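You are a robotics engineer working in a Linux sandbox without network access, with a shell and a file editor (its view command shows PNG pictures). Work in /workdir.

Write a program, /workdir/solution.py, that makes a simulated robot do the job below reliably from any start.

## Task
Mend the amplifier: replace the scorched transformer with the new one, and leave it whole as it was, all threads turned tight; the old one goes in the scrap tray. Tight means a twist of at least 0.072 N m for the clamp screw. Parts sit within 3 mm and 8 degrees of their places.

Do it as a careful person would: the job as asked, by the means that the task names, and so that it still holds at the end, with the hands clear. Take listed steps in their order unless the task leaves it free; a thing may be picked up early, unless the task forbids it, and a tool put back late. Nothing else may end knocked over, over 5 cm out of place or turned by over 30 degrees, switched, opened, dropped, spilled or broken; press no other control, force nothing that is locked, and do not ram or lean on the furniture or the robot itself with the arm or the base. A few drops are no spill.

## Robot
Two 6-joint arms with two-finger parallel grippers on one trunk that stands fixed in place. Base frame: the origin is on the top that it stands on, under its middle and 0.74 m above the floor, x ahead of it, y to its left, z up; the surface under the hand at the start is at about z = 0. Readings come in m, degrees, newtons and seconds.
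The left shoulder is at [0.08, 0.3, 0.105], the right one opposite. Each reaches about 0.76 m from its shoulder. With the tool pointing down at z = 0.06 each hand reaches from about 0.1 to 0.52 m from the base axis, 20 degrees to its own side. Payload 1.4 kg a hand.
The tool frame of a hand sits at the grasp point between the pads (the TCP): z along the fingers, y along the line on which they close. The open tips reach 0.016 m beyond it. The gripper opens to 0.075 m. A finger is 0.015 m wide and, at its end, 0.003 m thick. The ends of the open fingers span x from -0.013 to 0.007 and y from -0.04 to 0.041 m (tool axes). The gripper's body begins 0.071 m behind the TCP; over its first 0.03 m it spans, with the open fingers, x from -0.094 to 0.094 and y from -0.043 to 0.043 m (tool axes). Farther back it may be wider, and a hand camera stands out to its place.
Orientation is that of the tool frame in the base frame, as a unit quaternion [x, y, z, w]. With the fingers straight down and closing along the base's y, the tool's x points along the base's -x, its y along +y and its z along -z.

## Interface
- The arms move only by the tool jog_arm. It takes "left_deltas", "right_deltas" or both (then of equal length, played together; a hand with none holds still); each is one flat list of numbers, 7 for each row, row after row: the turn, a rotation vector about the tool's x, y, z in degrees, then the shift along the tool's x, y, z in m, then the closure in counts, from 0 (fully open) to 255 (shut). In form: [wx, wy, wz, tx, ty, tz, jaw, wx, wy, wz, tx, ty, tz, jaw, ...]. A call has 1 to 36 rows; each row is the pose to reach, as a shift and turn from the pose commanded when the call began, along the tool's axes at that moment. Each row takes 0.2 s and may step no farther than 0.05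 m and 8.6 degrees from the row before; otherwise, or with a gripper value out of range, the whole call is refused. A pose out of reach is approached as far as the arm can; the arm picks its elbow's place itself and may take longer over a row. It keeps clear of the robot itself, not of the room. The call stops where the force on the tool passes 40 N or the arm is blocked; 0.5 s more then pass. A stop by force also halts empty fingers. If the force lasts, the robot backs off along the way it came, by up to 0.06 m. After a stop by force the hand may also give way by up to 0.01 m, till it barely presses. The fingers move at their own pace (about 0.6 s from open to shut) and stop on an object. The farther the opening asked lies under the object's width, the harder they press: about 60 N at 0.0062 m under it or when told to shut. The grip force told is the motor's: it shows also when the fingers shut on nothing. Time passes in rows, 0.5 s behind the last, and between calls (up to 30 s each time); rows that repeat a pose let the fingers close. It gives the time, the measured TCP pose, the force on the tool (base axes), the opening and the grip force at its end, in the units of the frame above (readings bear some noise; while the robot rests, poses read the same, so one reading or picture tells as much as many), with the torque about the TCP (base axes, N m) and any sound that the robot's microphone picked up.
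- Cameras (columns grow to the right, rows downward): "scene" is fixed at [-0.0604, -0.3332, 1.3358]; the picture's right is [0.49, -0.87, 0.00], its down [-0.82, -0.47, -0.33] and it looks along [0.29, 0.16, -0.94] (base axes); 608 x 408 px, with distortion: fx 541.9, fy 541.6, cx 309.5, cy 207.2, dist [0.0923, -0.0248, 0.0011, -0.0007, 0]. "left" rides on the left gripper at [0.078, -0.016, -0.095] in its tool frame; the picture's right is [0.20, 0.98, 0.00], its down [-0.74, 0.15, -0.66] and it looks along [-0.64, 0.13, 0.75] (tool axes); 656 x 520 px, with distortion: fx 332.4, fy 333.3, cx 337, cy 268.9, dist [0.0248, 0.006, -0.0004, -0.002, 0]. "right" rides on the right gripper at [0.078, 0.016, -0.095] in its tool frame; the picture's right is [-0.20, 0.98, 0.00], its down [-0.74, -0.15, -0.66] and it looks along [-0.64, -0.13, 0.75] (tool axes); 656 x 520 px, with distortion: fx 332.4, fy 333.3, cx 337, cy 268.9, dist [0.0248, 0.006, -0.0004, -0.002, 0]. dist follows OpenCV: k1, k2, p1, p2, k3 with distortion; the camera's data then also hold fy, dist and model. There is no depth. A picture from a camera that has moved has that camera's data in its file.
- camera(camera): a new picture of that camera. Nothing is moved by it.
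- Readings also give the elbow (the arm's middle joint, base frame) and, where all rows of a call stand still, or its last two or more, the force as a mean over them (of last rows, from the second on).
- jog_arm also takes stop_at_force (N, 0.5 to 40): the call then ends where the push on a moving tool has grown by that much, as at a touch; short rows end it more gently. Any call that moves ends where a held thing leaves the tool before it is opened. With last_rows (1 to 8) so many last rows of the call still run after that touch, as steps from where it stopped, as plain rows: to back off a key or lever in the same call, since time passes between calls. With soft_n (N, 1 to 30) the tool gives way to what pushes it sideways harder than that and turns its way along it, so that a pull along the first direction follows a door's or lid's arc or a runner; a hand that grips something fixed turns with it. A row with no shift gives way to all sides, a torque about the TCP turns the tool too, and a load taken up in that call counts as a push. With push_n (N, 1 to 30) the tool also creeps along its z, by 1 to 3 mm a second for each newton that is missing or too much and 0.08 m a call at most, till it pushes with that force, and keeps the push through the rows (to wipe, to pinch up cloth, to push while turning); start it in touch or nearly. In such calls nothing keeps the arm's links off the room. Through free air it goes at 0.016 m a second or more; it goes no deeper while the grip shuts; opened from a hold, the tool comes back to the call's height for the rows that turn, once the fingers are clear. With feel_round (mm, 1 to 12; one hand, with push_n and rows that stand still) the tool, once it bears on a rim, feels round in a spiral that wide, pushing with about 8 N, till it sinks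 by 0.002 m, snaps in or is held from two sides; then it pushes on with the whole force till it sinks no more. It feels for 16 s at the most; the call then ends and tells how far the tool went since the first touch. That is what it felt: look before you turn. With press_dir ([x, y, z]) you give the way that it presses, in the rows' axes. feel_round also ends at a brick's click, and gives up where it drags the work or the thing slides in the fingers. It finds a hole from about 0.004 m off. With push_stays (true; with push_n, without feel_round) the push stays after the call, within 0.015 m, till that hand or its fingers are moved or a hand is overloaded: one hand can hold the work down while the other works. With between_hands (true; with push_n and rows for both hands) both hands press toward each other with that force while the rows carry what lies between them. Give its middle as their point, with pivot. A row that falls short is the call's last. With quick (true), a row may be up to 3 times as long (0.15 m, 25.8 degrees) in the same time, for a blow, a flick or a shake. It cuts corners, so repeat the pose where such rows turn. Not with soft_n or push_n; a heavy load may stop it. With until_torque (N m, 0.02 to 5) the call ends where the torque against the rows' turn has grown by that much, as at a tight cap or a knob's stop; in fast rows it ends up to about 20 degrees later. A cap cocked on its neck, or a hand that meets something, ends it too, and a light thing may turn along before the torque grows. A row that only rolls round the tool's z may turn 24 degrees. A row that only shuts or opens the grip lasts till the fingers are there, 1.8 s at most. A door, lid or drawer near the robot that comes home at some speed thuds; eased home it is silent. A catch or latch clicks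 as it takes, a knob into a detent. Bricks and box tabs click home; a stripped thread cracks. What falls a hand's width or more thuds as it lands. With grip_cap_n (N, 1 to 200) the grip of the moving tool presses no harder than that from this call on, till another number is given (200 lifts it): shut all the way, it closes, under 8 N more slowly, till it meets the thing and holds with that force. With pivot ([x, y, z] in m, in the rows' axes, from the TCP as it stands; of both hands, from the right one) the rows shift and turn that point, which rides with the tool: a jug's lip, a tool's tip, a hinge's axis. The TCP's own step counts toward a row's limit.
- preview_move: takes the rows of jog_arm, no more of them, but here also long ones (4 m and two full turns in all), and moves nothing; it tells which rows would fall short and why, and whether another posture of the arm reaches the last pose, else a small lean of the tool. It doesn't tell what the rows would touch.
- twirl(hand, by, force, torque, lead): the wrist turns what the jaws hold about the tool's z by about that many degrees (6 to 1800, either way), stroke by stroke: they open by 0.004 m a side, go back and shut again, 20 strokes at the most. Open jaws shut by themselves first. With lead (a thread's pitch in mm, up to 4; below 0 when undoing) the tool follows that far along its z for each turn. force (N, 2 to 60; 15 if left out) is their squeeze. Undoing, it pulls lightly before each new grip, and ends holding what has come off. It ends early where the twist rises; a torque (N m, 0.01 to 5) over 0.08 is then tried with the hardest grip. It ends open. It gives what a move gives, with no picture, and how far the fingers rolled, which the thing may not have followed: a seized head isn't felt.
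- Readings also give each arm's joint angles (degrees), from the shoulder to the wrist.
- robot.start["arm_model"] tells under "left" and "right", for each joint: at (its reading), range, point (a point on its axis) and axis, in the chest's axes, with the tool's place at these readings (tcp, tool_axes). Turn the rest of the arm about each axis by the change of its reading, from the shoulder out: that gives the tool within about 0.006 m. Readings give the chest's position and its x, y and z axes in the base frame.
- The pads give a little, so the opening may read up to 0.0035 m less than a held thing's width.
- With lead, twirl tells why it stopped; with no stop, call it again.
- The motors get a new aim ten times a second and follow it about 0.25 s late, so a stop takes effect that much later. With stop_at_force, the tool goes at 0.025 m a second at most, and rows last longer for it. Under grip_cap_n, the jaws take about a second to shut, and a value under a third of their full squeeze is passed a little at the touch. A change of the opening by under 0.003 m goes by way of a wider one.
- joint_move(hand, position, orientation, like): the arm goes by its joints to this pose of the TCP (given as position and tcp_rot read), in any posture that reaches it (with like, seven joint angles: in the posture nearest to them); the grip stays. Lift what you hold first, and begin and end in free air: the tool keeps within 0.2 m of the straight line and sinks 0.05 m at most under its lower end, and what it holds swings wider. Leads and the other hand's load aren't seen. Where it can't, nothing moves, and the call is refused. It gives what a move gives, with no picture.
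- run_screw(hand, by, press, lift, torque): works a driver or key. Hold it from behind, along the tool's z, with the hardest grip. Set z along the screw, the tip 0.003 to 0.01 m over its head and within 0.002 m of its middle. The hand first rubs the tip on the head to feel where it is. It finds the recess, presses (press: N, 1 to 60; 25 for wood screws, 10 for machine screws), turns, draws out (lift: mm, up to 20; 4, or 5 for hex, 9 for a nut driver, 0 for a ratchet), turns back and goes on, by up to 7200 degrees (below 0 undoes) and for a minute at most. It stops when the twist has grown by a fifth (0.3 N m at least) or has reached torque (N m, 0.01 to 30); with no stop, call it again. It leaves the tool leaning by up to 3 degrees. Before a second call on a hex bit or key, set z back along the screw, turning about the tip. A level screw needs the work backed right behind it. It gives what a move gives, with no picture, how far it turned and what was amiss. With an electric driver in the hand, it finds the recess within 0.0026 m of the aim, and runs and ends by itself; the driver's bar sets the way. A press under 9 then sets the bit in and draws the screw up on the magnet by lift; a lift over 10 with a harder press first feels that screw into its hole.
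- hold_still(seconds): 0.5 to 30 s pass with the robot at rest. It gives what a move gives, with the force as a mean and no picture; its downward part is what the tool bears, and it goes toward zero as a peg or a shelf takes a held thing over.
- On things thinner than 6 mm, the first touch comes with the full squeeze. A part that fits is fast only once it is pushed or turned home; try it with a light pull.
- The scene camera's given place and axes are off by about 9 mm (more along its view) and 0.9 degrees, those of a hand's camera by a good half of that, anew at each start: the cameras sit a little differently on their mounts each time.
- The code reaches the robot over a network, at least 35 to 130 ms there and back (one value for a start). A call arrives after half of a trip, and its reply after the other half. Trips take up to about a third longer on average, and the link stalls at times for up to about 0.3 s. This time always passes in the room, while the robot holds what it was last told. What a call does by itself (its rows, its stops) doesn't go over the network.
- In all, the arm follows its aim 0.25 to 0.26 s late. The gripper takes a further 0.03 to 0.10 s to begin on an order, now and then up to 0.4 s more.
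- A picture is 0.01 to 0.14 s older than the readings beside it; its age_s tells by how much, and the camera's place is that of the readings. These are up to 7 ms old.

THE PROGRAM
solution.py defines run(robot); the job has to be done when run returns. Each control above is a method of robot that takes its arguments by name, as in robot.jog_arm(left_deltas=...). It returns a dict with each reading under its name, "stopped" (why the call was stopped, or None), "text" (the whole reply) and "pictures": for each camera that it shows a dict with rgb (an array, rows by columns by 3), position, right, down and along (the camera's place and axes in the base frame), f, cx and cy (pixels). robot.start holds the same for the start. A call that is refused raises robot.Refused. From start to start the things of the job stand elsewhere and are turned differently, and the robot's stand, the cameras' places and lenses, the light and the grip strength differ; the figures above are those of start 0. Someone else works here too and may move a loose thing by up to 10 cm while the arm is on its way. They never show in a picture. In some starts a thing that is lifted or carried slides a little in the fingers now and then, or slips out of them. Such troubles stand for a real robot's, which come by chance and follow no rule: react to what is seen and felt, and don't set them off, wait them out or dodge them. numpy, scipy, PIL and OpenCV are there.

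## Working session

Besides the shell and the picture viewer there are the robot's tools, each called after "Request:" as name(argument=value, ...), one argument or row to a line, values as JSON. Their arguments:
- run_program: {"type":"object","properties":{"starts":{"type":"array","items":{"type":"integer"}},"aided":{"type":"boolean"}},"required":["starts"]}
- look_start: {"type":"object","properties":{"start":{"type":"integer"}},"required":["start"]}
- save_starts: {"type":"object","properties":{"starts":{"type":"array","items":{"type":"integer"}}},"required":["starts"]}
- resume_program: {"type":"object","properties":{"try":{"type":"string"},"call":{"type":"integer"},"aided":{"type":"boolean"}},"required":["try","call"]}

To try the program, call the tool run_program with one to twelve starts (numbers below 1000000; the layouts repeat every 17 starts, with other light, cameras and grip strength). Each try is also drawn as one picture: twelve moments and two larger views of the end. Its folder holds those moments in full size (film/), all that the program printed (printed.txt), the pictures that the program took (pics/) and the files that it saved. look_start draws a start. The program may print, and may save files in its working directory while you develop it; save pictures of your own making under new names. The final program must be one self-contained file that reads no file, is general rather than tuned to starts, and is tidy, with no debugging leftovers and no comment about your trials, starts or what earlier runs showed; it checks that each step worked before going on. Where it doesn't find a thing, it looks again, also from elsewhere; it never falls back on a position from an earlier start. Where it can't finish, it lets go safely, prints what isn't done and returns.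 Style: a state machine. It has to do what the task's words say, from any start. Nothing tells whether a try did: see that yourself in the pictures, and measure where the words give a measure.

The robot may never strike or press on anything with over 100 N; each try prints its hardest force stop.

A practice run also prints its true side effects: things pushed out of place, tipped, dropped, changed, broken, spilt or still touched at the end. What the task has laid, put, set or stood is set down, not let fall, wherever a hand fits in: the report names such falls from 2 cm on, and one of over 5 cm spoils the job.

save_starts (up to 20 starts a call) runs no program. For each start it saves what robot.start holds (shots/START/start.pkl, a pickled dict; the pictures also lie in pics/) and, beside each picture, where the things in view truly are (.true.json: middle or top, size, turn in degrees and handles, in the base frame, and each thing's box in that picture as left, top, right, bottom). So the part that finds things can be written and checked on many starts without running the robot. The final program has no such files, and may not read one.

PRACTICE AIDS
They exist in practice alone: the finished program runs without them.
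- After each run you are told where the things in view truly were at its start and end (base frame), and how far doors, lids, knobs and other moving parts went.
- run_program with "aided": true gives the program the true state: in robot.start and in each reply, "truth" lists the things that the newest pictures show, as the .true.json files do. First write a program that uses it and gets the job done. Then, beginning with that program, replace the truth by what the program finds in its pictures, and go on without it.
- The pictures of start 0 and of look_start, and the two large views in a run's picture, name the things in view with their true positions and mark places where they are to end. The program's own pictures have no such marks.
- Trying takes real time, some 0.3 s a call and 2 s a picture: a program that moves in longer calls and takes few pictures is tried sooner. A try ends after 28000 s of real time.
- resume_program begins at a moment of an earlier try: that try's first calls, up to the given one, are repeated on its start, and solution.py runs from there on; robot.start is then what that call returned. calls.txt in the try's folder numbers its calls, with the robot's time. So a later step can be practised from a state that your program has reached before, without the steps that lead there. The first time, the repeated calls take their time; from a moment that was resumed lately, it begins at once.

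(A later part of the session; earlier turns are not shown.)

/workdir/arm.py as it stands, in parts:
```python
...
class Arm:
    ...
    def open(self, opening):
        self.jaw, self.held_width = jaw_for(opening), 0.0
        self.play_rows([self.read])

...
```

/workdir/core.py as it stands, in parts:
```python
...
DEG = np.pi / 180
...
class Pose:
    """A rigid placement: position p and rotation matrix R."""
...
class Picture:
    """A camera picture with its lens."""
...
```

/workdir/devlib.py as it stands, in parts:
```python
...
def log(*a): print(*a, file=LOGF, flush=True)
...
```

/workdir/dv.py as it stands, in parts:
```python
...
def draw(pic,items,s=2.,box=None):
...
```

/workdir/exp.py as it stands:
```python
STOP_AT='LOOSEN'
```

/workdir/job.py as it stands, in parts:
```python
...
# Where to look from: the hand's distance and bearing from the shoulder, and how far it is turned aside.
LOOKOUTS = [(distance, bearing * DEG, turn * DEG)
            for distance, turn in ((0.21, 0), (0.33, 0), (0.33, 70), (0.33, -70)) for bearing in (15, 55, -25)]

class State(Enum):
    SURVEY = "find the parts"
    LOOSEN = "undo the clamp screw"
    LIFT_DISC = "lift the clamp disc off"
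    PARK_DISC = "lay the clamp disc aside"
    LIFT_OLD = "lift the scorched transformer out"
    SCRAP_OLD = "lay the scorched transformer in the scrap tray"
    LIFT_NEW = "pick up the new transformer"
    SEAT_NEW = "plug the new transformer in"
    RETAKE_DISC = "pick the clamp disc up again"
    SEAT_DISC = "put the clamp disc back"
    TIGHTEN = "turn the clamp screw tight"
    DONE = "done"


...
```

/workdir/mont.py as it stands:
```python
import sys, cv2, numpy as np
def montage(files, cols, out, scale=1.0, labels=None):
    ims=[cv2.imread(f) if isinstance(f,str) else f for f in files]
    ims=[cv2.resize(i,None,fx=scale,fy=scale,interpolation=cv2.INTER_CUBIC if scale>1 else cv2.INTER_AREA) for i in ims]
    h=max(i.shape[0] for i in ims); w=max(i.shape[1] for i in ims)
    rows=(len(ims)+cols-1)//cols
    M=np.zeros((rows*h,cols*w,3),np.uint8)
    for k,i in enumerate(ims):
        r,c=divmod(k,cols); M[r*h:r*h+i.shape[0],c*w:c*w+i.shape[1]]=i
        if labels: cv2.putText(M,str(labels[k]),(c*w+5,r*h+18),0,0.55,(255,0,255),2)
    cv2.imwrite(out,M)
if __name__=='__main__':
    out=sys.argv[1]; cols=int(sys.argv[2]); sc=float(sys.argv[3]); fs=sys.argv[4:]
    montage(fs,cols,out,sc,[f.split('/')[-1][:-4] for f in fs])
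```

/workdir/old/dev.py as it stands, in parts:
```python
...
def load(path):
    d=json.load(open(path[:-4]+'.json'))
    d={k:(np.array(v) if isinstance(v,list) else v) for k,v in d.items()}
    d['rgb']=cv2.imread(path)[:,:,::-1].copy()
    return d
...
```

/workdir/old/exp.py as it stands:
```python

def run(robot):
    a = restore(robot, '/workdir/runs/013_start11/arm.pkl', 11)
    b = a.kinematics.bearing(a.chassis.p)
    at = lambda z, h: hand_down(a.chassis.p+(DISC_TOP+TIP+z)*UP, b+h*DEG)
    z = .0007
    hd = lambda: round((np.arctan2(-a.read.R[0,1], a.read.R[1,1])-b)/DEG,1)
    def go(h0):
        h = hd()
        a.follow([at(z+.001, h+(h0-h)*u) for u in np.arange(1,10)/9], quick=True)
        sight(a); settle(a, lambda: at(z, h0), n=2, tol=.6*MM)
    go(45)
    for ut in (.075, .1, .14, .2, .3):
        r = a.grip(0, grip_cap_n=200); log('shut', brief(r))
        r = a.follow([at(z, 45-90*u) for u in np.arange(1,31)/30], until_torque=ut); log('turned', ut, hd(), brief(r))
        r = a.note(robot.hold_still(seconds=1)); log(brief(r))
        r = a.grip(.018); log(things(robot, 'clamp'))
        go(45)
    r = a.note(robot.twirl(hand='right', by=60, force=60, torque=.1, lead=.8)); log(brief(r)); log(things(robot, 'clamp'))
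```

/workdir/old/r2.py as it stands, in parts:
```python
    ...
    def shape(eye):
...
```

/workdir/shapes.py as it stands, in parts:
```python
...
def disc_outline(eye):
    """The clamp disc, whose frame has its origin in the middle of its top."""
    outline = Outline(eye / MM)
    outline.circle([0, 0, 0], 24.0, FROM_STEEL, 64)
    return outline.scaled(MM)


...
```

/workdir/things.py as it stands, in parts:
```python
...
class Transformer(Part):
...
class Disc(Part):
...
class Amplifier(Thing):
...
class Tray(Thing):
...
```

```bash
cd /workdir; for s in 1 4 9; do cut -c1-250 runs/015_start$s/log.txt; done
```

```text
== SURVEY call 0 15:31:31
  1 t2 rows 1  F [ 0.4 -0.2 -0.2] Tz 0.01 w 74.9 0.1 
mount True [ 70.7  19.8 -96.3]
  2 t4 rows 6  F [2.4 0.2 1.6] Tz -0.02 w 74.9 0.1 
 L3 tip [162.5 -23.3 133.8] SEARCH amp 212/252 [282.9 -77.7   9.4   3.  -87.8] | SEARCH scr - | SEARCH new 80/81 [ 348.5 -375.9    9.4    1.6  -13.7] TRUE [ 366. -371.   24.] 0 -11.0
  4 t7 rows 6  F [-1.2 -3.  -3. ] Tz -0.04 w 74.9 0.1 
 L5 tip [ 35.2 -87.7 128.7] amp 314/321 [-5.7  3.9  2.2  1.1  0.2  0. ] | SEARCH scr -
  6 t11 rows 12  F [ 2.3 -0.3  1.5] Tz 0.01 w 74.9 0.1 
 L7 tip [296.2 -27.9 133.1] amp - | SEARCH scr -
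  8 t14 rows 9  F [3.3 1.1 1.4] Tz 0.07 w 74.9 0.0 
 L9 tip [125.8 107.5 133.4] amp 146/149 [ 0.3  0.2 -1.1 -0.3  0.3  0.1] | SEARCH scr -
  10 t16 rows 8  F [2.3 3.7 1.2] Tz 0.04 w 74.9 0.1 
 L11 tip [-59.9 -10.9 131.3] amp 118/118 [-1.   3.   2.4  0.7  0.3 -0.2] | SEARCH scr 113/119 [287.2 125.7   1.1   0.4 -91.5]
  12 t19 rows 6  F [-4.2 -2.6 -1.7] Tz 0.1 w 74.9 0.1 
 L13 tip [  0.5  -1.  113.5] amp 235/274 [-1.8  1.1 -0.   0.3  0.5  0.2]
  14 t22 rows 10  F [-1.1 -0.9 -0.5] Tz -0.03 w 74.9 0.1 
 L15 tip [ -0.3   0.3 103.5] amp 128/136 [-1.1 -0.   1.2 -0.2  0.1  0.1]
  16 t24 rows 5  F [-2.7 -2.3 -0.2] Tz 0.06 w 74.9 0.1 
 L17 tip [ 0.   0.9 83.1] amp 161/174 [-2.2  0.9  0.3  0.1  0.3 -0. ]
 L18 tip [ 0.   0.9 83.1] amp 160/174 [-0.1  0.   0.1 -0.   0.1 -0. ] | cla 64/64 [ 1.2  0.4 -2.  -0.3  0.3 -0. ] TRUE [272. -86.  53.] 0 -86.0
  19 t25 rows 1  F [-1.2 -0.8 -0.4] Tz 0.0 w 30.2 0.0 
  20 t27 rows 3 {'stop_at_force': 15} F [-0.4 -1.2  0.7] Tz 0.04 w 30.2 0.1 
 L21 tip [ 0.3  1.  68.3] amp 139/150 [-0.2  0.3  0.2  0.1  0.   0.1]
  22 t28 rows 2 {'stop_at_force': 15} F [1.3 2.1 0.5] Tz 0.05 w 30.2 0.2 
 L23 tip [-0.2 -0.4 67.8] amp 138/150 [ 0.1 -0.3  0.1 -0.  -0.  -0.1]
  24 t30 rows 9 {'stop_at_force': 15} F [ 2.7  3.  11.6] Tz 0.04 w 30.2 0.1 
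 L25 tip [ 0.4 -1.  59.4] amp 129/140 [-0.7 -0.4 -0.9 -0.2  0.2 -0.1]
  26 t32 rows 1  F [-0.1 -1.2 -0.1] Tz 0.0 w 30.2 0.0 
TIP 16.47 offsets [ 0.1 -0.1  1.3  1.9  2.2 -1.1]
== LOOSEN call 26 15:32:22
  27 t33 rows 1  F [0.3 0.1 0.1] Tz -0.02 w 40.3 0.2 
  28 t34 rows 1  F [-0.7 -0.1 -2.6] Tz 0.0 w 40.3 0.1 
  29 t36 rows 9  F [ 3.4 -0.3  1.5] Tz 0.04 w 40.3 0.0 
== SURVEY call 0 15:31:29
  1 t2 rows 1  F [-1.3 -0.1  1. ] Tz 0.0 w 75.1 0.0 
mount True [ 77.6  21.4 -99.5]
  2 t4 rows 6  F [2.3 0.8 1.5] Tz -0.01 w 75.1 0.0 
 L3 tip [ 153.3 -124.2  133.5] SEARCH amp 123/136 [239.8 -45.5   8.5   2.3 -44. ] | SEARCH scr - | SEARCH new 91/93 [ 404.2 -311.7    8.2    2.7   10.3] TRUE [ 412. -305.   24.] 0 11.0
  4 t7 rows 6  F [ 0.1 -0.4 -0.7] Tz 0.04 w 75.1 0.0 
 L5 tip [  5.5 -93.9 130.8] amp 190/216 [-1.3  1.   0.9 -0.1  0.1  0. ] | SEARCH scr -
  6 t11 rows 12  F [-1.9  0.8 -1.9] Tz -0.05 w 75.1 0.1 
 L7 tip [ 236.6 -231.8  131.9] amp - | SEARCH scr -
  8 t13 rows 9  F [-3.3 -1.1 -1.4] Tz -0.01 w 75.1 0.2 
 L9 tip [209.3 -13.3 133.2] amp 181/210 [ 0.  -2.   0.3  0.2  0.1  0.1] | SEARCH scr -
  10 t16 rows 8  F [2.2 3.1 0.9] Tz -0.01 w 75.1 0.1 
 L11 tip [-11.6  27.4 133.4] amp 251/281 [ 0.1  1.1  1.2  0.2  0.1 -0.2] | SEARCH scr 54/54 [375.  206.4  -1.    0.3 -99.8]
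  12 t18 rows 5  F [2.6 5.  1.4] Tz 0.0 w 75.1 0.0 
 L13 tip [  0.8   0.  111.3] amp 256/295 [-1.5  1.2  0.1  0.2  0.2  0.1]
  14 t21 rows 10  F [1.1 2.3 1.4] Tz -0.07 w 75.1 0.0 
 L15 tip [ -0.7  -0.1 102.4] amp 187/207 [-0.9  0.7  0.5  0.1  0.   0.1]
  16 t22 rows 5  F [-2.2 -3.3 -0.2] Tz 0.08 w 75.1 0.1 
 L17 tip [ 0.4 -0.1 83.2] amp 218/264 [-1.6  0.8  0.3  0.   0.3  0.1]
 L18 tip [ 0.4 -0.1 83.2] amp 218/264 [-0. -0. -0. -0.  0.  0.] | cla 64/64 [ 0.5  0.4 -1.5 -0.6 -0.2 -0. ] TRUE [237. -55.  53.] 0 -43.0
  19 t24 rows 1  F [-0.5 -0.7 -0. ] Tz -0.01 w 30.3 0.1 
  20 t25 rows 3 {'stop_at_force': 15} F [0.3 0.  0.9] Tz 0.01 w 30.3 0.0 
 L21 tip [-0.2  0.1 68.4] amp 232/275 [ 0.1 -0.7  0.2 -0.  -0.1  0. ]
  22 t28 rows 9 {'stop_at_force': 15} F [ 1.9  3.2 11.9] Tz -0.02 w 30.3 0.1 
 L23 tip [ 0.   0.1 59.7] amp 220/265 [-0.6 -0.1 -0.5 -0.   0.   0. ]
  24 t28 rows 1  F [ 0.7 -0.4 -2. ] Tz 0.06 w 30.3 0.0 
TIP 16.85 offsets [ 0.  -0.4  0.8  0.1  2.4  0.3]
== LOOSEN call 24 15:32:17
  25 t29 rows 1  F [-0.7 -0.7 -0.7] Tz 0.0 w 40.3 0.0 
  26 t30 rows 1  F [ 0.2 -0.9 -1.2] Tz 0.03 w 40.3 0.1 
  27 t32 rows 10  F [ 3.9 -1.   2. ] Tz 0.04 w 40.3 0.1 
== SURVEY call 0 15:31:31
  1 t2 rows 1  F [0.3 1.1 0.6] Tz 0.05 w 75.0 0.2 
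mount True [ 80.2  23.2 -93.3]
  2 t4 rows 6  F [2.4 0.4 2. ] Tz 0.01 w 75.0 0.1 
 L3 tip [ 159.5 -113.   130.6] SEARCH amp 221/283 [368.4 -84.4  -1.4   1.3 -87.4] | SEARCH scr - | SEARCH new 104/112 [ 206.8 -118.5   -0.5    1.2    9.7] TRUE [ 216. -119.   15.] 0 8.0
  4 t7 rows 6  F [1.8 2.5 1.5] Tz 0.0 w 75.0 0.0 
 L5 tip [  45.7 -191.5  132.7] amp 243/311 [ 4.1  4.5  1.7  0.6 -0.1 -0.2] | SEARCH scr 65/66 [299.9 149.1  -0.    0.2 109.2]
  6 t10 rows 8  F [-6.1 -3.1 -3.2] Tz 0.04 w 75.0 0.1 
 L7 tip [  1.4   2.6 115.1] amp 218/304 [-2.   1.6 -1.4 -0.3 -0.1  0.2]
  8 t13 rows 10  F [-4.  -3.5 -2.5] Tz -0.04 w 75.0 0.0 
 L9 tip [ -0.9  -0.8 103.2] amp 135/178 [-0.2 -0.1  0.1  0.   0.3 -0. ]
  10 t15 rows 6  F [0.8 0.6 0.8] Tz 0.01 w 75.0 0.1 
 L11 tip [ 0.7 -0.3 83.1] amp 121/189 [-0.1  0.4  0.3  0.1 -0.  -0.1]
 L12 tip [ 0.7 -0.3 83.1] amp 119/189 [-0.  0.  0.  0. -0.  0.] | cla 64/64 [ 1.3  0.2 -1.8  0.1 -0.7 -0. ] TRUE [368. -83.  53.] 0 -89.0
  13 t16 rows 1  F [1.1 0.9 0.5] Tz -0.01 w 30.6 0.0 
  14 t18 rows 3 {'stop_at_force': 15} F [1.6 0.8 0.8] Tz -0.01 w 30.6 0.2 
 L15 tip [ 0.3 -0.2 68.3] amp 104/147 [-0.6 -0.2  0.1 -0.  -0.1  0.1]
  16 t20 rows 9 {'stop_at_force': 15} F [3.4 2.2 7.3] Tz 0.04 w 30.6 0.1 
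 L17 tip [-0.2  0.5 59.8] amp 98/141 [-0.4  0.  -0.8 -0.1  0.1  0.1]
  18 t21 rows 1  F [-0.8 -1.  -0.6] Tz -0.01 w 30.6 0.1 
TIP 16.91 offsets [ 0.  -0.1  0.4  0.  -1.4  1.1]
== LOOSEN call 18 15:32:05
  19 t22 rows 1  F [-1.3 -0.4 -0.8] Tz 0.02 w 40.6 0.1 
  20 t23 rows 1  F [-4.  -2.3 -1.3] Tz 0.01 w 40.6 0.2 
  21 t26 rows 10  F [4.1 0.6 1.3] Tz 0.02 w 40.6 0.0 
```

```bash
cd /workdir && python3 - <<'EOF'
s=open('job.py').read()
a=s.index('LOOKOUTS = '); b=s.index('\n\nclass State')
s=s[:a]+'''LOOKOUTS = [(distance, bearing * DEG, turn * DEG) for turn in (0, 70, -70)
            for distance, bearing in ((0.21, 15), (0.35, 56), (0.26, -25), (0.21, 55), (0.33, 15), (0.35, -20))]
'''+s[b:]
open('job.py','w').write(s)
EOF
sed -i 's/\[0, 0, 0\], 24.0/[0, 0, 0], 23.75/' shapes.py; echo "" > exp.py; sh mk
```

```text
(no output)
```

Request:
run_program(
  starts=[1,4,9],
  aided=true,
)

```text
start 1: the program ran to its end; ended at 479 s after 335 calls; force stops 0; side effects: none; picture: runs/016_start1/film.png
truly, at the start (base frame, m): amplifier chassis middle [0.283, -0.12, 0.031], turned -86.0 degrees; new transformer middle [0.366, -0.371, 0.024], turned -11.0 degrees; clamp disc middle [0.272, -0.086, 0.053], turned -86.0 degrees; clamp screw middle [0.272, -0.086, 0.052], turned -86.0 degrees; scorched transformer middle [0.273, -0.095, 0.037], turned -86.0 degrees; yellow test lead middle [0.32, 0.32, 0.003]; spares board middle [0.32, -0.387, 0.011], turned -90.0 degrees; red test lead middle [0.319, 0.43, 0.003]; cross screwdriver middle [0.32, -0.449, 0.024], turned 0.0 degrees; yellow plug middle [0.196, 0.293, 0.007], turned -90.0 degrees; scrap tray middle [0.293, 0.129, 0.015], turned -91.0 degrees; leaflet middle [0.58, -0.145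, 0.133], turned -90.0 degrees; blue test lead middle [0.319, -0.61, 0.003]; yellow polishing cloth middle [0.519, 0.61, 0.017], its own corners [[0.501, 0.616, 0.001], [0.475, 0.54, 0.001], [0.579, 0.601, 0.001], [0.61, 0.663, 0.001]], 22% lying open; blue plug middle [0.196, -0.637, 0.007], turned -90.0 degrees; drive drum middle [0.03, -0.445, 0.013], turned -86.0 degrees
truly, at the end (base frame, m): amplifier chassis middle [0.283, -0.12, 0.031], turned -86.0 degrees; new transformer middle [0.272, -0.095, 0.037], turned -86.0 degrees; clamp disc middle [0.271, -0.085, 0.053], turned -99.0 degrees; clamp screw middle [0.272, -0.086, 0.052], turned 5.0 degrees; scorched transformer middle [0.268, 0.137, 0.019], turned -91.0 degrees; red test lead middle [0.319, 0.43, 0.003]; spares board middle [0.32, -0.387, 0.011], turned -90.0 degrees; yellow test lead middle [0.32, 0.32, 0.003]; cross screwdriver middle [0.32, -0.449, 0.024], turned 0.0 degrees; yellow plug middle [0.196, 0.293, 0.007], turned -90.0 degrees; yellow polishing cloth middle [0.519, 0.61, 0.017], its own corners [[0.501, 0.616, 0.001], [0.475, 0.54, 0.001], [0.579, 0.601, 0.001], [0.61, 0.663, 0.001]], 22% lying open; leaflet middle [0.58, -0.145, 0.133], turned -90.0 degrees; scrap tray middle [0.293, 0.129, 0.015], turned -91.0 degrees; blue test lead middle [0.319, -0.61, 0.003]; drive drum middle [0.03, -0.445, 0.013], turned -86.0 degrees
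While trying to lay the scorched transformer in the scrap tray: the scrap tray has moved.
While trying to lay the scorched transformer in the scrap tray: the scrap tray is not to be seen.
While trying to lay the scorched transformer in the scrap tray: the scrap tray has moved.
While trying to plug the new transformer in: the load has slipped out of the fingers.
The amplifier is mended.

start 4: the program ran to its end; ended at 245 s after 174 calls; force stops 0; side effects: none; picture: runs/016_start4/film.png
truly, at the start (base frame, m): amplifier chassis middle [0.268, -0.073, 0.031], turned -43.0 degrees; new transformer middle [0.412, -0.305, 0.024], turned 11.0 degrees; clamp disc middle [0.237, -0.055, 0.053], turned -43.0 degrees; scorched transformer middle [0.244, -0.061, 0.037], turned -43.0 degrees; scrap top [0.365, 0.206, 0.004], turned -99.0 degrees; spares board middle [0.371, -0.352, 0.011], turned -95.0 degrees; yellow test lead middle [0.37, 0.37, 0.003]; scrap tray middle [0.365, 0.206, 0.015], turned -99.0 degrees; cross screwdriver middle [0.366, -0.414, 0.024], turned -5.0 degrees; yellow plug middle [0.246, 0.343, 0.007], turned -90.0 degrees; yellow plug middle [0.246, 0.397, 0.007], turned -90.0 degrees; red test lead middle [0.369, 0.48, 0.003]; red plug middle [0.256, 0.453, 0.007], turned -90.0 degrees; red plug middle [0.256, 0.507, 0.007], turned -90.0 degrees; blue test lead middle [0.369, -0.56, 0.003]; blue plug middle [0.246, -0.533, 0.007], turned -90.0 degrees
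truly, at the end (base frame, m): amplifier chassis middle [0.268, -0.073, 0.031], turned -43.0 degrees; new transformer middle [0.412, -0.305, 0.024], turned 11.0 degrees; clamp disc middle [0.165, -0.044, 0.029], turned -44.0 degrees; scorched transformer middle [0.244, -0.061, 0.037], turned -43.0 degrees; scrap top [0.365, 0.206, 0.004], turned -99.0 degrees; yellow test lead middle [0.37, 0.37, 0.003]; red test lead middle [0.369, 0.48, 0.003]; spares board middle [0.371, -0.352, 0.011], turned -95.0 degrees; yellow plug middle [0.246, 0.397, 0.007], turned -90.0 degrees; red plug middle [0.256, 0.453, 0.007], turned -90.0 degrees; cross screwdriver middle [0.366, -0.414, 0.024], turned -5.0 degrees; yellow plug middle [0.246, 0.343, 0.007], turned -90.0 degrees; red plug middle [0.256, 0.507, 0.007], turned -90.0 degrees; scrap tray middle [0.365, 0.206, 0.015], turned -99.0 degrees; blue plug middle [0.246, -0.533, 0.007], turned -90.0 degrees; drive drum middle [0.08, -0.395, 0.013], turned -86.0 degrees
While trying to lay the scorched transformer in the scrap tray: the tray is out of reach.
While trying to lay the scorched transformer in the scrap tray: the tray is out of reach.
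While trying to lay the scorched transformer in the scrap tray: the tray is out of reach.
While trying to lay the scorched transformer in the scrap tray: the tray is out of reach.
Not done: lay the scorched transformer in the scrap tray; pick up the new transformer; plug the new transformer in; pick the clamp disc up again; put the clamp disc back; turn the clamp screw tight.

start 9: the program ran to its end; ended at 488 s after 341 calls; force stops 0; side effects: none; picture: runs/016_start9/film.png
truly, at the start (base frame, m): amplifier chassis middle [0.377, -0.118, 0.031], turned -89.0 degrees; clamp disc middle [0.368, -0.083, 0.053], turned -89.0 degrees; scorched transformer middle [0.369, -0.093, 0.037], turned -89.0 degrees; scrap top [0.299, 0.14, 0.004], turned -71.0 degrees; yellow test lead middle [0.32, 0.32, 0.003]; spares board middle [0.301, -0.398, 0.011], turned -99.0 degrees; red test lead middle [0.319, 0.43, 0.003]; scrap tray middle [0.299, 0.14, 0.015], turned -71.0 degrees; cross screwdriver middle [0.291, -0.459, 0.024], turned -9.0 degrees; yellow plug middle [0.196, 0.293, 0.007], turned -90.0 degrees; leaflet middle [0.589, -0.164, 0.133], turned -89.0 degrees; yellow plug middle [0.196, 0.347, 0.007], turned -90.0 degrees; blue test lead middle [0.319, -0.61, 0.003]; yellow polishing cloth middle [0.519, 0.61, 0.017], its own corners [[0.501, 0.616, 0.001], [0.475, 0.54, 0.001], [0.579, 0.601, 0.001], [0.61, 0.663, 0.001]], 22% lying open; blue plug middle [0.196, -0.583, 0.007], turned -90.0 degrees; blue plug middle [0.196, -0.637, 0.007], turned -90.0 degrees
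truly, at the end (base frame, m): amplifier chassis middle [0.377, -0.118, 0.031], turned -89.0 degrees; new transformer middle [0.368, -0.093, 0.037], turned -90.0 degrees; clamp disc middle [0.368, -0.084, 0.053], turned -92.0 degrees; scorched transformer middle [0.27, 0.138, 0.019], turned -71.0 degrees; scrap top [0.299, 0.14, 0.004], turned -71.0 degrees; red test lead middle [0.319, 0.43, 0.003]; spares board middle [0.301, -0.398, 0.011], turned -99.0 degrees; yellow test lead middle [0.32, 0.32, 0.003]; cross screwdriver middle [0.291, -0.459, 0.024], turned -9.0 degrees; yellow plug middle [0.196, 0.347, 0.007], turned -90.0 degrees; yellow plug middle [0.196, 0.293, 0.007], turned -90.0 degrees; yellow polishing cloth middle [0.519, 0.61, 0.017], its own corners [[0.501, 0.616, 0.001], [0.475, 0.54, 0.001], [0.579, 0.601, 0.001], [0.61, 0.663, 0.001]], 22% lying open; scrap tray middle [0.299, 0.14, 0.015], turned -71.0 degrees; leaflet middle [0.589, -0.164, 0.133], turned -89.0 degrees; blue plug middle [0.196, -0.583, 0.007], turned -90.0 degrees; blue test lead middle [0.319, -0.61, 0.003]
The amplifier is mended.
```

```bash
cd /workdir; cat > sec <<'EOF'
#!/bin/sh
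# usage: sec run_dir FROM_STATE TO_STATE
awk -v a="== $2" -v b="== $3" 'index($0,a)==1{p=1} index($0,b)==1&&p{exit} p' runs/$1/log.txt | sed "s/{'stop_at_force': 15}/s15/; s/  */ /g; s/\[ /[/g; s/ \]/]/g; s/-0\. /0 /g; s/ 0\. / 0 /g" | cut -c1-${4:-260}
EOF
chmod +x sec; grep -h '^==\|!!\|STROKE\|grasp\|spot' runs/016_start1/log.txt | cut -c1-150 | tr '\n' ';'; echo; ./sec 016_start1 SCRAP_OLD LIFT_NEW
```

```text
== SURVEY call 0 15:33:13;== LOOSEN call 18 15:33:48;STROKE 1 0.06 [(0.052, 95.0)];STROKE 1 0.08 [(0.053, -85.0)];STROKE 1 0.05 [(0.053, 94.0)];STROKE 1 0.02 [(0.054, -87.0)];STROKE 1 0.09 [(0.054, 93.0)];STROKE 1 0.05 [(0.054, -87.0)];STROKE 1 0.04 [(0.055, 91.0)];STROKE 1 0.07 [(0.055, -92.0)];STROKE 1 0.06 [(0.056, 87.0)];STROKE 1 0.03 [(0.056, -94.0)];STROKE 1 0.07 [(0.056, 86.0)];== LIFT_DISC call 103 15:38:09;grasp (135, 0);== PARK_DISC call 114 15:38:25;== LIFT_OLD call 124 15:38:41;grasp (165, 21);== SCRAP_OLD call 137 15:39:04;spot [  0. -42.   4.   0. 100.] 1;!! TROUBLE the scrap tray has moved ['scrap_old:893', 'set_down:1108', 'see:1004'];== SCRAP_OLD call 142 15:39:23;spot [  0. -42.   4.   0. 120.] 1;!! TROUBLE the scrap tray is not to be seen ['scrap_old:893', 'set_down:1108', 'see:1001'];== SCRAP_OLD call 146 15:39:42;spot [  0. -28.   4.   0. 140.] 1;!! TROUBLE the scrap tray has moved ['scrap_old:893', 'set_down:1108', 'see:1004'];== SCRAP_OLD call 150 15:39:58;spot [-15. -28.   4.   0.   0.] 1;== LIFT_NEW call 165 15:40:39;grasp (30, 0);grasp (30, 0);== SEAT_NEW call 178 15:41:08;!! TROUBLE the load has slipped out of the fingers ['seat_new:910', 'insert:1126', 'travel:1066', 'move:690', 'play_rows:681'];== SEAT_NEW call 179 15:41:11;== LIFT_NEW call 179 15:41:11;grasp (30, 0);grasp (30, 0);== SEAT_NEW call 193 15:41:37;== RETAKE_DISC call 207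 15:42:10;grasp (135, 0);== SEAT_DISC call 218 15:42:30;== TIGHTEN call 238 15:43:08;STROKE -1 0.07 [(0.056, -95.0)];STROKE -1 0.06 [(0.055, 88.0)];STROKE -1 0.06 [(0.055, -89.0)];STROKE -1 0.02 [(0.054, 92.0)];STROKE -1 0.03 [(0.054, -88.0)];STROKE -1 0.03 [(0.054, 92.0)];STROKE -1 0.11 [(0.053, -87.0)];STROKE -1 0.03 [(0.053, 93.0)];STROKE -1 0.03 [(0.052, -86.0)];STROKE -1 0.06 [(0.052, 95.0)];STROKE -1 0.14 [(0.052, 8.0)];STROKE -1 0.21 [(0.052, 5.0)];
== SCRAP_OLD call 137 15:39:04
 138 t198 rows 2 F [-0.2 -0.4 -6.8] Tz -0.03 w 57.6 35.0 
 139 t200 rows 6 F [-2.3 -5.2 -6.3] Tz 0.11 w 57.6 33.9 
 L140 tip [-148.6 -6.9 136.7] amp - | scr 73/78 [4.6 -0.3 0.4 0.4 -0.7 -0.7] HELD 95/105 in [8.8 0 24.8] at [-144.2 -9.6 125.7 1.8 -16.9] TRUE [248. 48. 137.] 2 -102.0
spot [0. -42. 4. 0 100.] 1
 141 t205 rows 11 F [-2.2 -3.5 -6.1] Tz 0.05 w 57.6 34.5 
 L142 tip [-235.1 105.1 91.2] amp - | scr - | SEARCH scr 67/71 [368.7 133. -13.1 4.4 -1.] HELD 97/105 in [9. 0 24.6] at [-237.5 100.3 80.3 9. -85.3] TRUE [339. 141. 68.] 5 -171.0
!! TROUBLE the scrap tray has moved ['scrap_old:893', 'set_down:1108', 'see:1004']
== SCRAP_OLD call 142 15:39:23
 143 t208 rows 9 F [2.6 4. -1.3] Tz -0.02 w 57.6 34.8 
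 L144 tip [-101.5 26.5 141.3] amp - | scr - | SEARCH scr 72/74 [279.3 118.4 -6.8 3.9 89.3] HELD 90/104 in [10. 0.2 29.5] at [-96.4 22.2 126.3 4.1 -25.4] TRUE [286. 8. 146.] 2 -111.0
spot [0. -42. 4. 0 120.] 1
 145 t213 rows 6 F [5.7 7.4 -0.5] Tz 0.08 w 57.2 33.5 
 L146 tip [-206.8 81.1 87.9] amp - | scr - | SEARCH scr - HELD 101/105 in [10.5 0.2 33.3] at [-206.5 76.9 68.4 4.3 -64.4] TRUE [325. 117. 78.] 4 -150.0
!! TROUBLE the scrap tray is not to be seen ['scrap_old:893', 'set_down:1108', 'see:1001']
== SCRAP_OLD call 146 15:39:42
 147 t216 rows 7 F [3.6 5.8 -0.3] Tz -0.05 w 57.2 34.3 
 L148 tip [-147.6 -5.4 134.2] amp - | scr 68/71 [5.5 9.8 9. 2.4 -0.6 -0.3] HELD 102/106 in [10.5 0.2 33.4] at [-142.7 -8.3 115.1 0.8 -17.6] TRUE [250. 46. 126.] 1 -103.0
spot [0. -28. 4. 0 140.] 1
 149 t220 rows 5 F [-1.4 -2.2 -3.8] Tz 0.05 w 57.2 33.7 
 L150 tip [-225.1 75.7 90.4] amp - | scr 59/63 [30.6 33.6 -11.3 -2.1 0.9 89.8] HELD 99/106 in [10.5 0.2 33.4] at [-223.3 71.3 71. 3.2 -44.5] TRUE [312. 119. 61.] 2 -130.0
!! TROUBLE the scrap tray has moved ['scrap_old:893', 'set_down:1108', 'see:1004']
== SCRAP_OLD call 150 15:39:58
 151 t222 rows 5 F [3.4 5.5 -0.2] Tz -0.01 w 57.2 34.0 
 L152 tip [-138.5 -2.6 134.9] amp - | scr - | SEARCH scr - HELD 98/105 in [10.7 0.2 33.2] at [-133.3 -6.1 116.1 2.1 -19.1] TRUE [260. 49. 144.] 2 -105.0
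 153 t226 rows 13 F [1.3 0.7 -1.6] Tz -0.03 w 57.2 33.5 
 L154 tip [152.4 -4. 126.6] amp 117/131 [-2. -2.4 -0.2 -0.4 1. 0.] | scr - | SEARCH scr - HELD 80/105 in [10.8 0.2 33.1] at [153.2 -9.7 107.6 0.6 -64.2] TRUE [265. -244. 121.] 1 -150.0
 155 t229 rows 10 F [-2.3 -4.3 -6.8] Tz 0.04 w 57.2 33.5 
 L156 tip [-85.8 3.9 134.5] amp - | scr 81/81 [-28.8 -35.8 11.7 -0.2 5. 89.6] HELD 100/106 in [10.5 0.2 33.4] at [-81.7 0.6 115.3 0.7 -23.1] TRUE [262. -13. 128.] 1 -109.0
spot [-15. -28. 4. 0 0.] 1
 157 t233 rows 6 F [-0.6 -4.7 -7.2] Tz -0.03 w 57.2 33.8 
 L158 tip [-239.1 12.9 85.2] amp - | scr 57/57 [-1. 3.3 1.8 2. -0.2 0.1] HELD 96/105 in [10.8 0.3 33.] at [-233.1 10.7 66.5 1.8 -5.6] TRUE [265. 136. 77.] 2 -91.0
 159 t235 rows 5 s15 F [1.9 4.9 -2.9] Tz -0.02 w 57.2 33.4 
 L160 tip [-238. 13.2 61.3] amp - | scr 55/55 [-2.2 -3.1 -0.8 -0.2 0.5 0.1] HELD 96/106 in [10.7 0.2 33.2] at [-232.7 11.2 42.3 0.3 -5.1] TRUE [267. 136. 53.] 1 -91.0
 161 t237 rows 6 s15 F [1. 2.7 -2.4] Tz -0.02 w 57.2 33.5 
 L162 tip [-239.4 12.4 27.3] amp - HELD 84/106 in [10.4 0.3 33.2] at [-234.6 10.2 8.4 1.3 -4.8] TRUE [268. 137. 19.] 0 -91.0
 163 t239 rows 1 F [-0.4 -0.2 -1.7] Tz 0.02 w 69.5 0.1 
 164 t240 rows 4 F [-4.5 -7.1 -2.1] Tz 0.03 w 69.5 0.0 
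 L165 tip [-241.5 12.8 68.7] amp - | sco 90/108 [-0.3 0.7 -1.4 -0.6 0.1 -0.2] TRUE [268. 137. 19.] 0 -91.0
```

View /workdir/runs/016_start1/film.png

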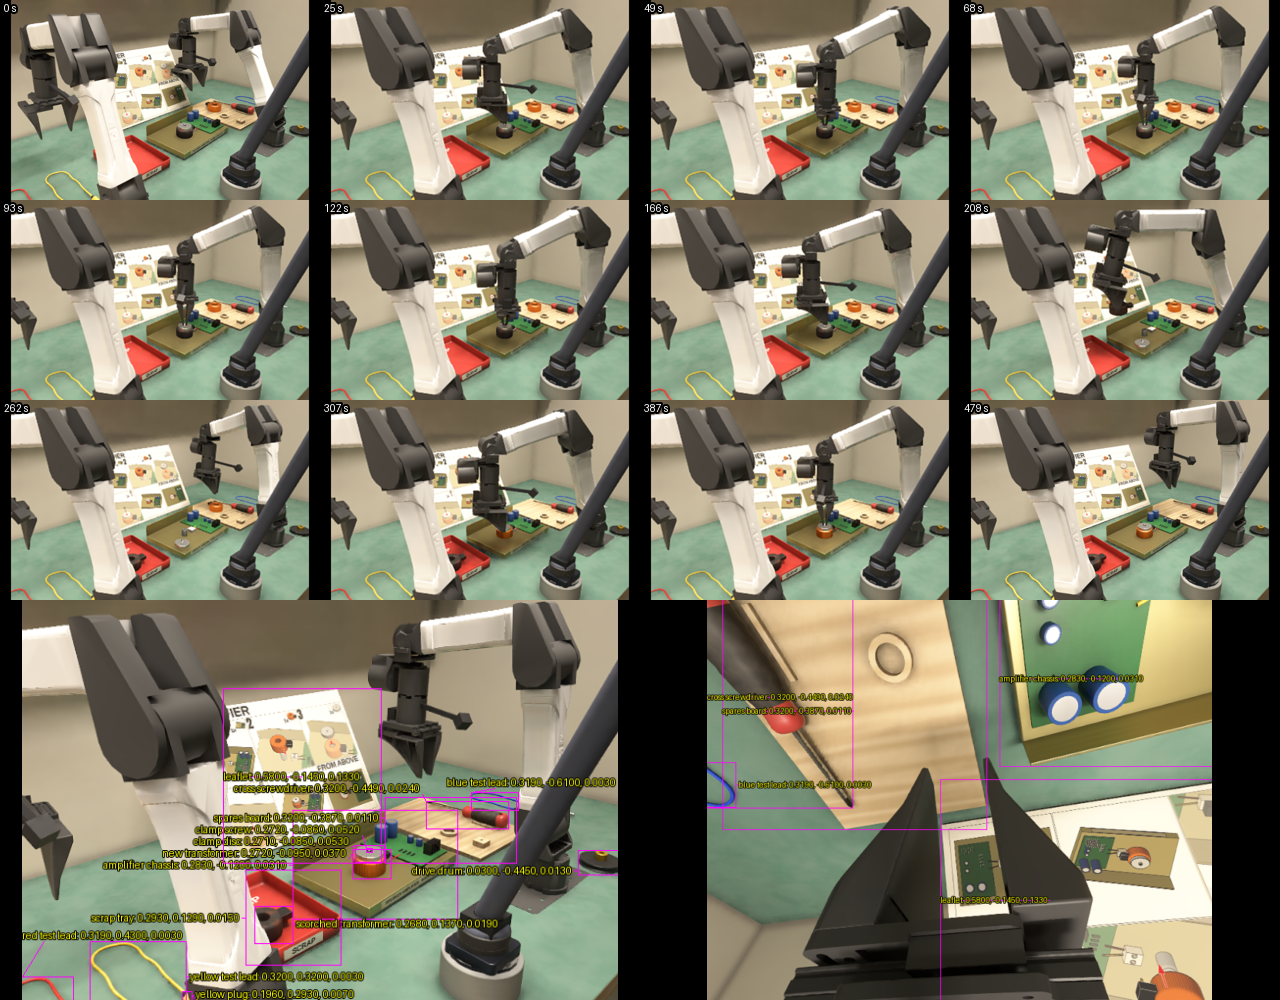

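```bash
cd /workdir && ls runs/016_start1/pics | sed -n '95,104p' | tr '\n' ' '; cat runs/016_start1/pics/*142_right.json | head -c 600; cat >> dv.py <<'EOF'
def rload(run, call):
    d=pickle.load(open(f'/workdir/runs/{run}/k{call:03d}.pkl','rb')); f=f'/workdir/runs/{run}/pics/{call:03d}_right'
    p=Picture.__new__(Picture); p.rgb=cv2.imread(f+'.png')[:,:,::-1].copy(); p.json=json.load(open(f+'.json'))
    p.smooth=cv2.GaussianBlur(p.rgb.astype(np.float32),(0,0),.8); p.size=np.array(p.rgb.shape[1::-1])
    p.focus,p.centre,p.dist,p.hidden=d['focus'],d['centre'],d['dist'],cv2.imdecode(d['hidden'],0); p.camera=Pose(*d['cam']); p.hand=Pose(*d['hand']); p.chassis=Pose(*d['chassis']); p.opening=d['opening']; p.name=f'{run}:{call}'
    p.places={k:Pose(v[1],v[2]) if v[0]=='P' else None for k,v in d['places'].items()}; p.held=d['held']; p.truth={t['name']:t for t in d['truth'] or []}
    return p
def calls(run): return sorted(int(os.path.basename(f)[1:-4]) for f in glob.glob(f'/workdir/runs/{run}/k*.pkl'))
TH=dict(amplifier=Amplifier(),tray=Tray(),disc=Disc(),old=Transformer('o',True),new=Transformer('n',False))
def show(run, cs, names=('amplifier','tray','disc','old','new'), cols=3, s=.7, box=None):
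    ims=[]
    for c in cs:
        p=rload(run,c); ims.append(draw(p,[(TH[k].outline,p.places[k]) for k in names if p.places[k] is not None],s if s>1 else 1.,box))
    montage(ims,cols,'/workdir/view/a.png',min(s,1),[str(c) for c in cs])
EOF
python3 -c "
from dv import *
for c in (140,142,144,146,148,150,152,154,156,158):
    p=rload('016_start1',c); print(c,np.array(p.json['position'])*1e3, (p.camera.p-p.json['position'])*1e3, np.array(p.json['along'])-p.camera.R[:,2],p.json.get('age_s'))
show('016_start1',(142,146,150,152,156,158),('tray','old'))
"
```

```text
157_right.json 157_right.png 159_right.json 159_right.png 161_right.json 161_right.png 166_right.json 166_right.png 168_right.json 168_right.png 140 [153.  -68.8 198.9] [25.62 40.54 17.08] [ 0.01 -0.29 -0.27] 0.052cat: 'runs/016_start1/pics/*142_right.json': No such file or directory
[ WARN:0@0.608] global loadsave.cpp:275 findDecoder imread_('/workdir/runs/016_start1/pics/142_right.png'): can't open/read file: check file path/integrity
Traceback (most recent call last):
  File "<string>", line 4, in <module>
    p=rload('016_start1',c); print(c,np.array(p.json['position'])*1e3, (p.camera.p-p.json['position'])*1e3, np.array(p.json['along'])-p.camera.R[:,2],p.json.get('age_s'))
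  File "/workdir/dv.py", line 67, in rload
    p=Picture.__new__(Picture); p.rgb=cv2.imread(f+'.png')[:,:,::-1].copy(); p.json=json.load(open(f+'.json'))
                                      ~~~~~~~~~~~~~~~~~~~~^^^^^^^^^^
TypeError: 'NoneType' object is not subscriptable
```

View /workdir/view/a.png

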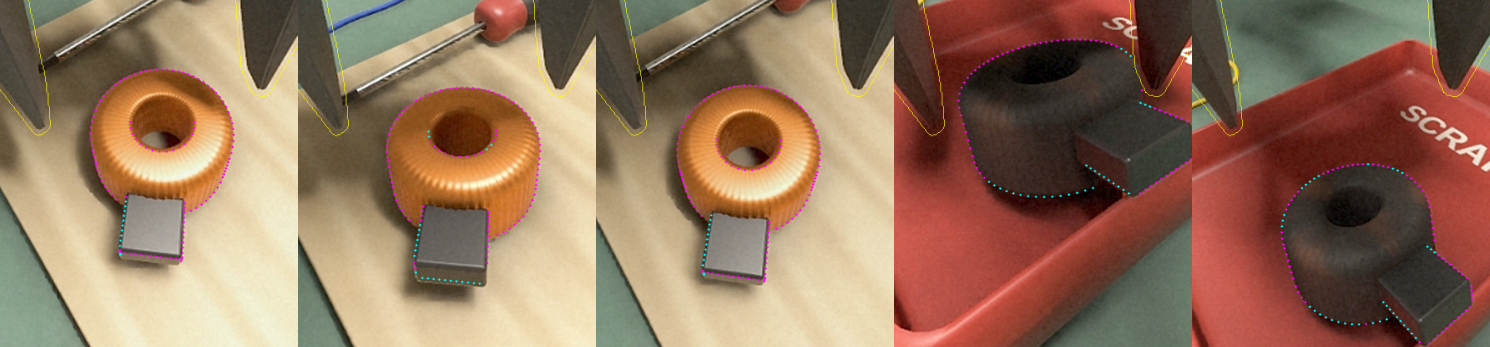

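```bash
cd /workdir && ls runs/016_start1/pics/*.png | xargs -n1 basename | sed 's/_right.png//' | head -70 | tr '\n' ' '; echo; ls runs/016_start1/k*.pkl | xargs -n1 basename | sed 's/.pkl//' | head -70| tr '\n' ' '; ls runs/016_start1/pics/*.png | wc -l;  ls runs/016_start1/k*.pkl | wc -l; sed -n '136,144p' runs/016_start1/calls.txt; cat runs/016_start1/pics/140_right.json | tr -d ' \n'
```

```text
000_left.png 000 000_scene.png 003 006 008 011 013 014 017 020 025 027 029 032 038 040 047 049 056 058 065 067 070 076 078 085 087 094 096 102 104 110 112 118 120 128 130 133 135 137 140 143 145 148 151 155 157 159 161 166 168 171 173 175 178 180 182 184 187 189 191 194 198 201 203 205 207 212 215 
k003 k005 k007 k009 k011 k012 k015 k017 k021 k023 k025 k027 k032 k034 k039 k041 k046 k048 k053 k055 k057 k062 k064 k069 k071 k076 k078 k083 k085 k090 k092 k097 k099 k106 k108 k110 k112 k114 k117 k119 k121 k124 k127 k130 k132 k134 k136 k140 k142 k144 k146 k148 k150 k152 k154 k156 k158 k160 k162 k165 k168 k171 k173 k175 k177 k181 k184 k186 k188 k190 122
119
136 194.3 s camera
137 196.7 s jog_arm
138 197.7 s jog_arm
139 199.5 s jog_arm
140 199.7 s camera
141 204.7 s jog_arm
142 204.9 s camera
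143 207.8 s jog_arm
144 208.0 s camera
{"position":[0.153,-0.0688,0.1989],"right":[-0.5811,0.8127,0.0427],"down":[0.6178,0.4065,0.6731],"along":[0.5297,0.4175,-0.7383],"f":332.4,"cx":337.0,"cy":268.9,"fy":333.3,"dist":[0.0248,0.006,-0.0004,-0.002,0],"model":"radial","age_s":0.052}
```

```bash
cd /workdir && python3 - <<'EOF'
s=open('dv.py').read()
s=s.replace("f=f'/workdir/runs/{run}/pics/{call:03d}_right'","cs=calls(run); f=sorted(glob.glob(f'/workdir/runs/{run}/pics/*_right.png'))[-len(cs):][cs.index(call)][:-4]")
open('dv.py','w').write(s)
EOF
python3 -c "
from dv import *
for c in (140,142,144,146,148,150,152,154,156,158):
    p=rload('016_start1',c); print(c,np.array(p.json['position'])*1e3, (p.camera.p-p.json['position'])*1e3, np.array(p.json['along'])-p.camera.R[:,2],p.json.get('age_s'))
show('016_start1',(142,146,150,152,156,158),('tray','old'))
"
```

```text
140 [178.  -25.9 214.4] [ 0.62 -2.36  1.58] [0.   0.03 0.05] 0.053
142 [240.6 177.2 175. ] [ 2.12 -5.79 -6.4 ] [-0.    0.02 -0.01] 0.024
144 [209.4 -51.9 231.9] [ 0.08 -0.06  2.21] [0.01 0.03 0.05] 0.037
146 [219.2 117.  173.4] [ 3.75 -4.51 -3.4 ] [0.   0.02 0.01] 0.048
148 [180.7 -18.6 221.5] [ 1.38 -0.95  2.57] [0.01 0.04 0.05] 0.052
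150 [226.5  98.7 178.5] [ 1.31 -2.63 -2.87] [0.01 0.03 0.03] 0.037
152 [184.1 -23.9 224.3] [ 0.66 -1.55  2.41] [0.01 0.04 0.05] 0.038
154 [ 170.1 -250.1  210.1] [-2.07 -0.24  4.85] [0.02 0.02 0.04] 0.038
156 [187.7 -73.7 219.8] [-0.   -2.04  2.72] [0.01 0.03 0.05] 0.023
158 [211.5  63.7 175.5] [ 0.21 -1.49  1.18] [0.   0.04 0.05] 0.054
```

View /workdir/view/a.png

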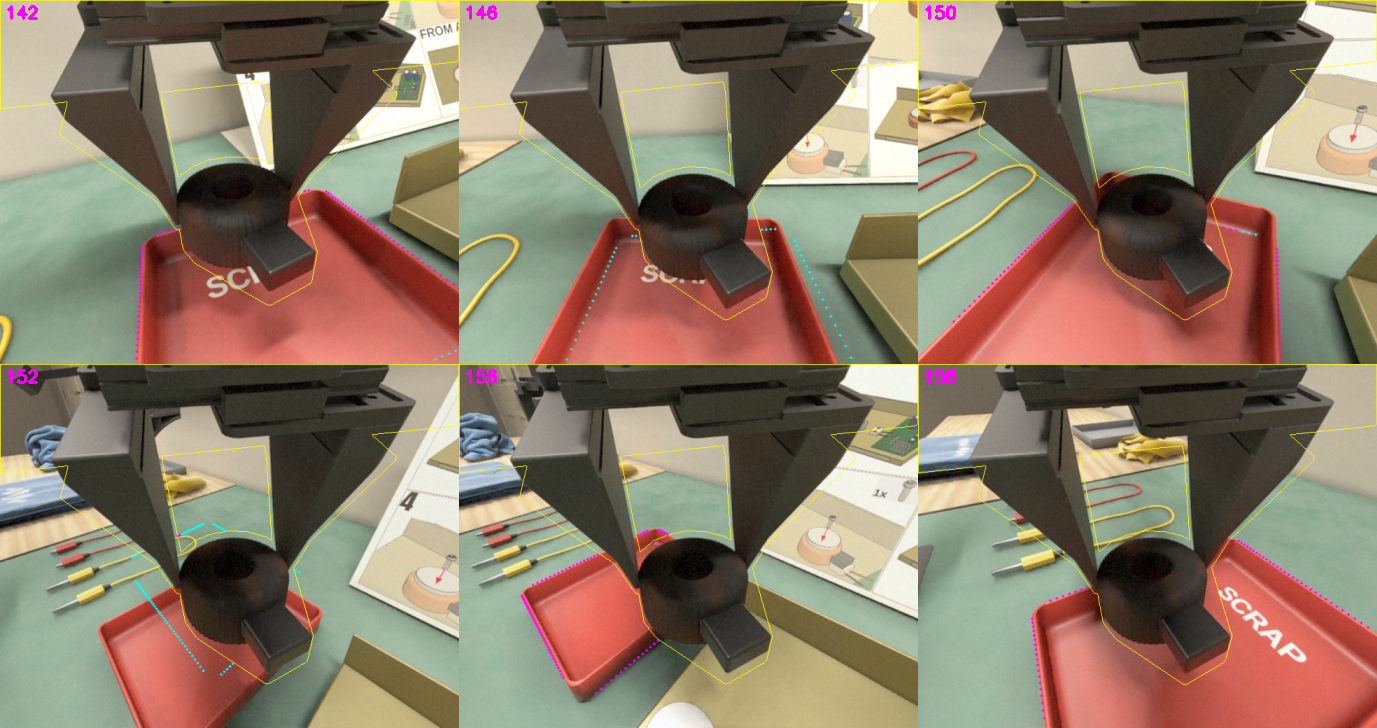

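```bash
cd /workdir && cat > exp.py <<'EOF'
def run(robot):
    for k in range(10):
        r = robot.camera(camera='right') if k < 7 else robot.hold_still(seconds=.5)
        log(r['time_s'], np.array(r['right_position'])*1e3, r['right_joint angles'], r['right_ft_force'], [(t['centre'], t['tilt']) for t in r['truth'] if 'scorched' in t['name']])
    log(robot.start['text'][:900])
EOF
sh mk
```

```text
(no output)
```

Request:
resume_program(
  try="016_start1",
  call=141,
  aided=true,
)

```text
start 1: the program crashed; ended at 205 s after 1 calls; force stops 0; side effects: ps burnt is still touched; picture: runs/017_start1/film.png
truly, at the start (base frame, m): amplifier chassis middle [0.283, -0.12, 0.031], turned -86.0 degrees; new transformer middle [0.366, -0.371, 0.024], turned -11.0 degrees; clamp disc middle [0.272, -0.086, 0.053], turned -86.0 degrees; clamp screw middle [0.272, -0.086, 0.052], turned -86.0 degrees; scorched transformer middle [0.273, -0.095, 0.037], turned -86.0 degrees; yellow test lead middle [0.32, 0.32, 0.003]; spares board middle [0.32, -0.387, 0.011], turned -90.0 degrees; red test lead middle [0.319, 0.43, 0.003]; cross screwdriver middle [0.32, -0.449, 0.024], turned 0.0 degrees; yellow plug middle [0.196, 0.293, 0.007], turned -90.0 degrees; scrap tray middle [0.293, 0.129, 0.015], turned -91.0 degrees; leaflet middle [0.58, -0.145, 0.133], turned -90.0 degrees; blue test lead middle [0.319, -0.61, 0.003]; yellow polishing cloth middle [0.519, 0.61, 0.017], its own corners [[0.501, 0.616, 0.001], [0.475, 0.54, 0.001], [0.579, 0.601, 0.001], [0.61, 0.663, 0.001]], 22% lying open; blue plug middle [0.196, -0.637, 0.007], turned -90.0 degrees; drive drum middle [0.03, -0.445, 0.013], turned -86.0 degrees
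truly, at the end (base frame, m): amplifier chassis middle [0.283, -0.12, 0.031], turned -86.0 degrees; new transformer middle [0.366, -0.371, 0.024], turned -11.0 degrees; clamp disc middle [0.227, -0.027, 0.029], turned -101.0 degrees; clamp screw middle [0.227, -0.028, 0.034], turned 86.0 degrees; scorched transformer middle [0.339, 0.142, 0.07], turned -171.0 degrees; scrap top [0.293, 0.129, 0.004], turned -91.0 degrees; scrap tray middle [0.293, 0.129, 0.015], turned -91.0 degrees; red test lead middle [0.319, 0.43, 0.003]; yellow test lead middle [0.32, 0.32, 0.003]; yellow plug middle [0.196, 0.293, 0.007], turned -90.0 degrees; yellow polishing cloth middle [0.519, 0.61, 0.017], its own corners [[0.501, 0.616, 0.001], [0.475, 0.54, 0.001], [0.579, 0.601, 0.001], [0.61, 0.663, 0.001]], 22% lying open; leaflet middle [0.58, -0.145, 0.133], turned -90.0 degrees
Traceback (most recent call last):
  File "solution.py", line 1290, in run
    log(r['time_s'], np.array(r['right_position'])*1e3, r['right_joint angles'], r['right_ft_force'], [(t['centre'], t['tilt']) for t in r['truth'] if 'scorched' in t['name']])
        ~^^^^^^^^^^
KeyError: 'time_s'
```

```bash
cd /workdir && cat runs/017_start1/log.txt
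```

```text
(no output)
```

```bash
cd /workdir && cat > exp.py <<'EOF'
def run(robot):
    log(robot.start['text'][:1200])
    for k in range(5):
        r = robot.camera(camera='right')
        log(r['pictures']['right']['position'], [(t['centre'], t['tilt']) for t in r['truth'] if 'scorched' in t['name']])
    for k in range(4):
        r = robot.hold_still(seconds=.5)
        log(r['time_s'], np.array(r['right_position'])*1e3, r['right_joint angles'], r['right_ft_force'], [(t['centre'], t['tilt']) for t in robot.camera(camera='right')['truth'] if 'scorched' in t['name']])
EOF
sh mk
```

```text
(no output)
```

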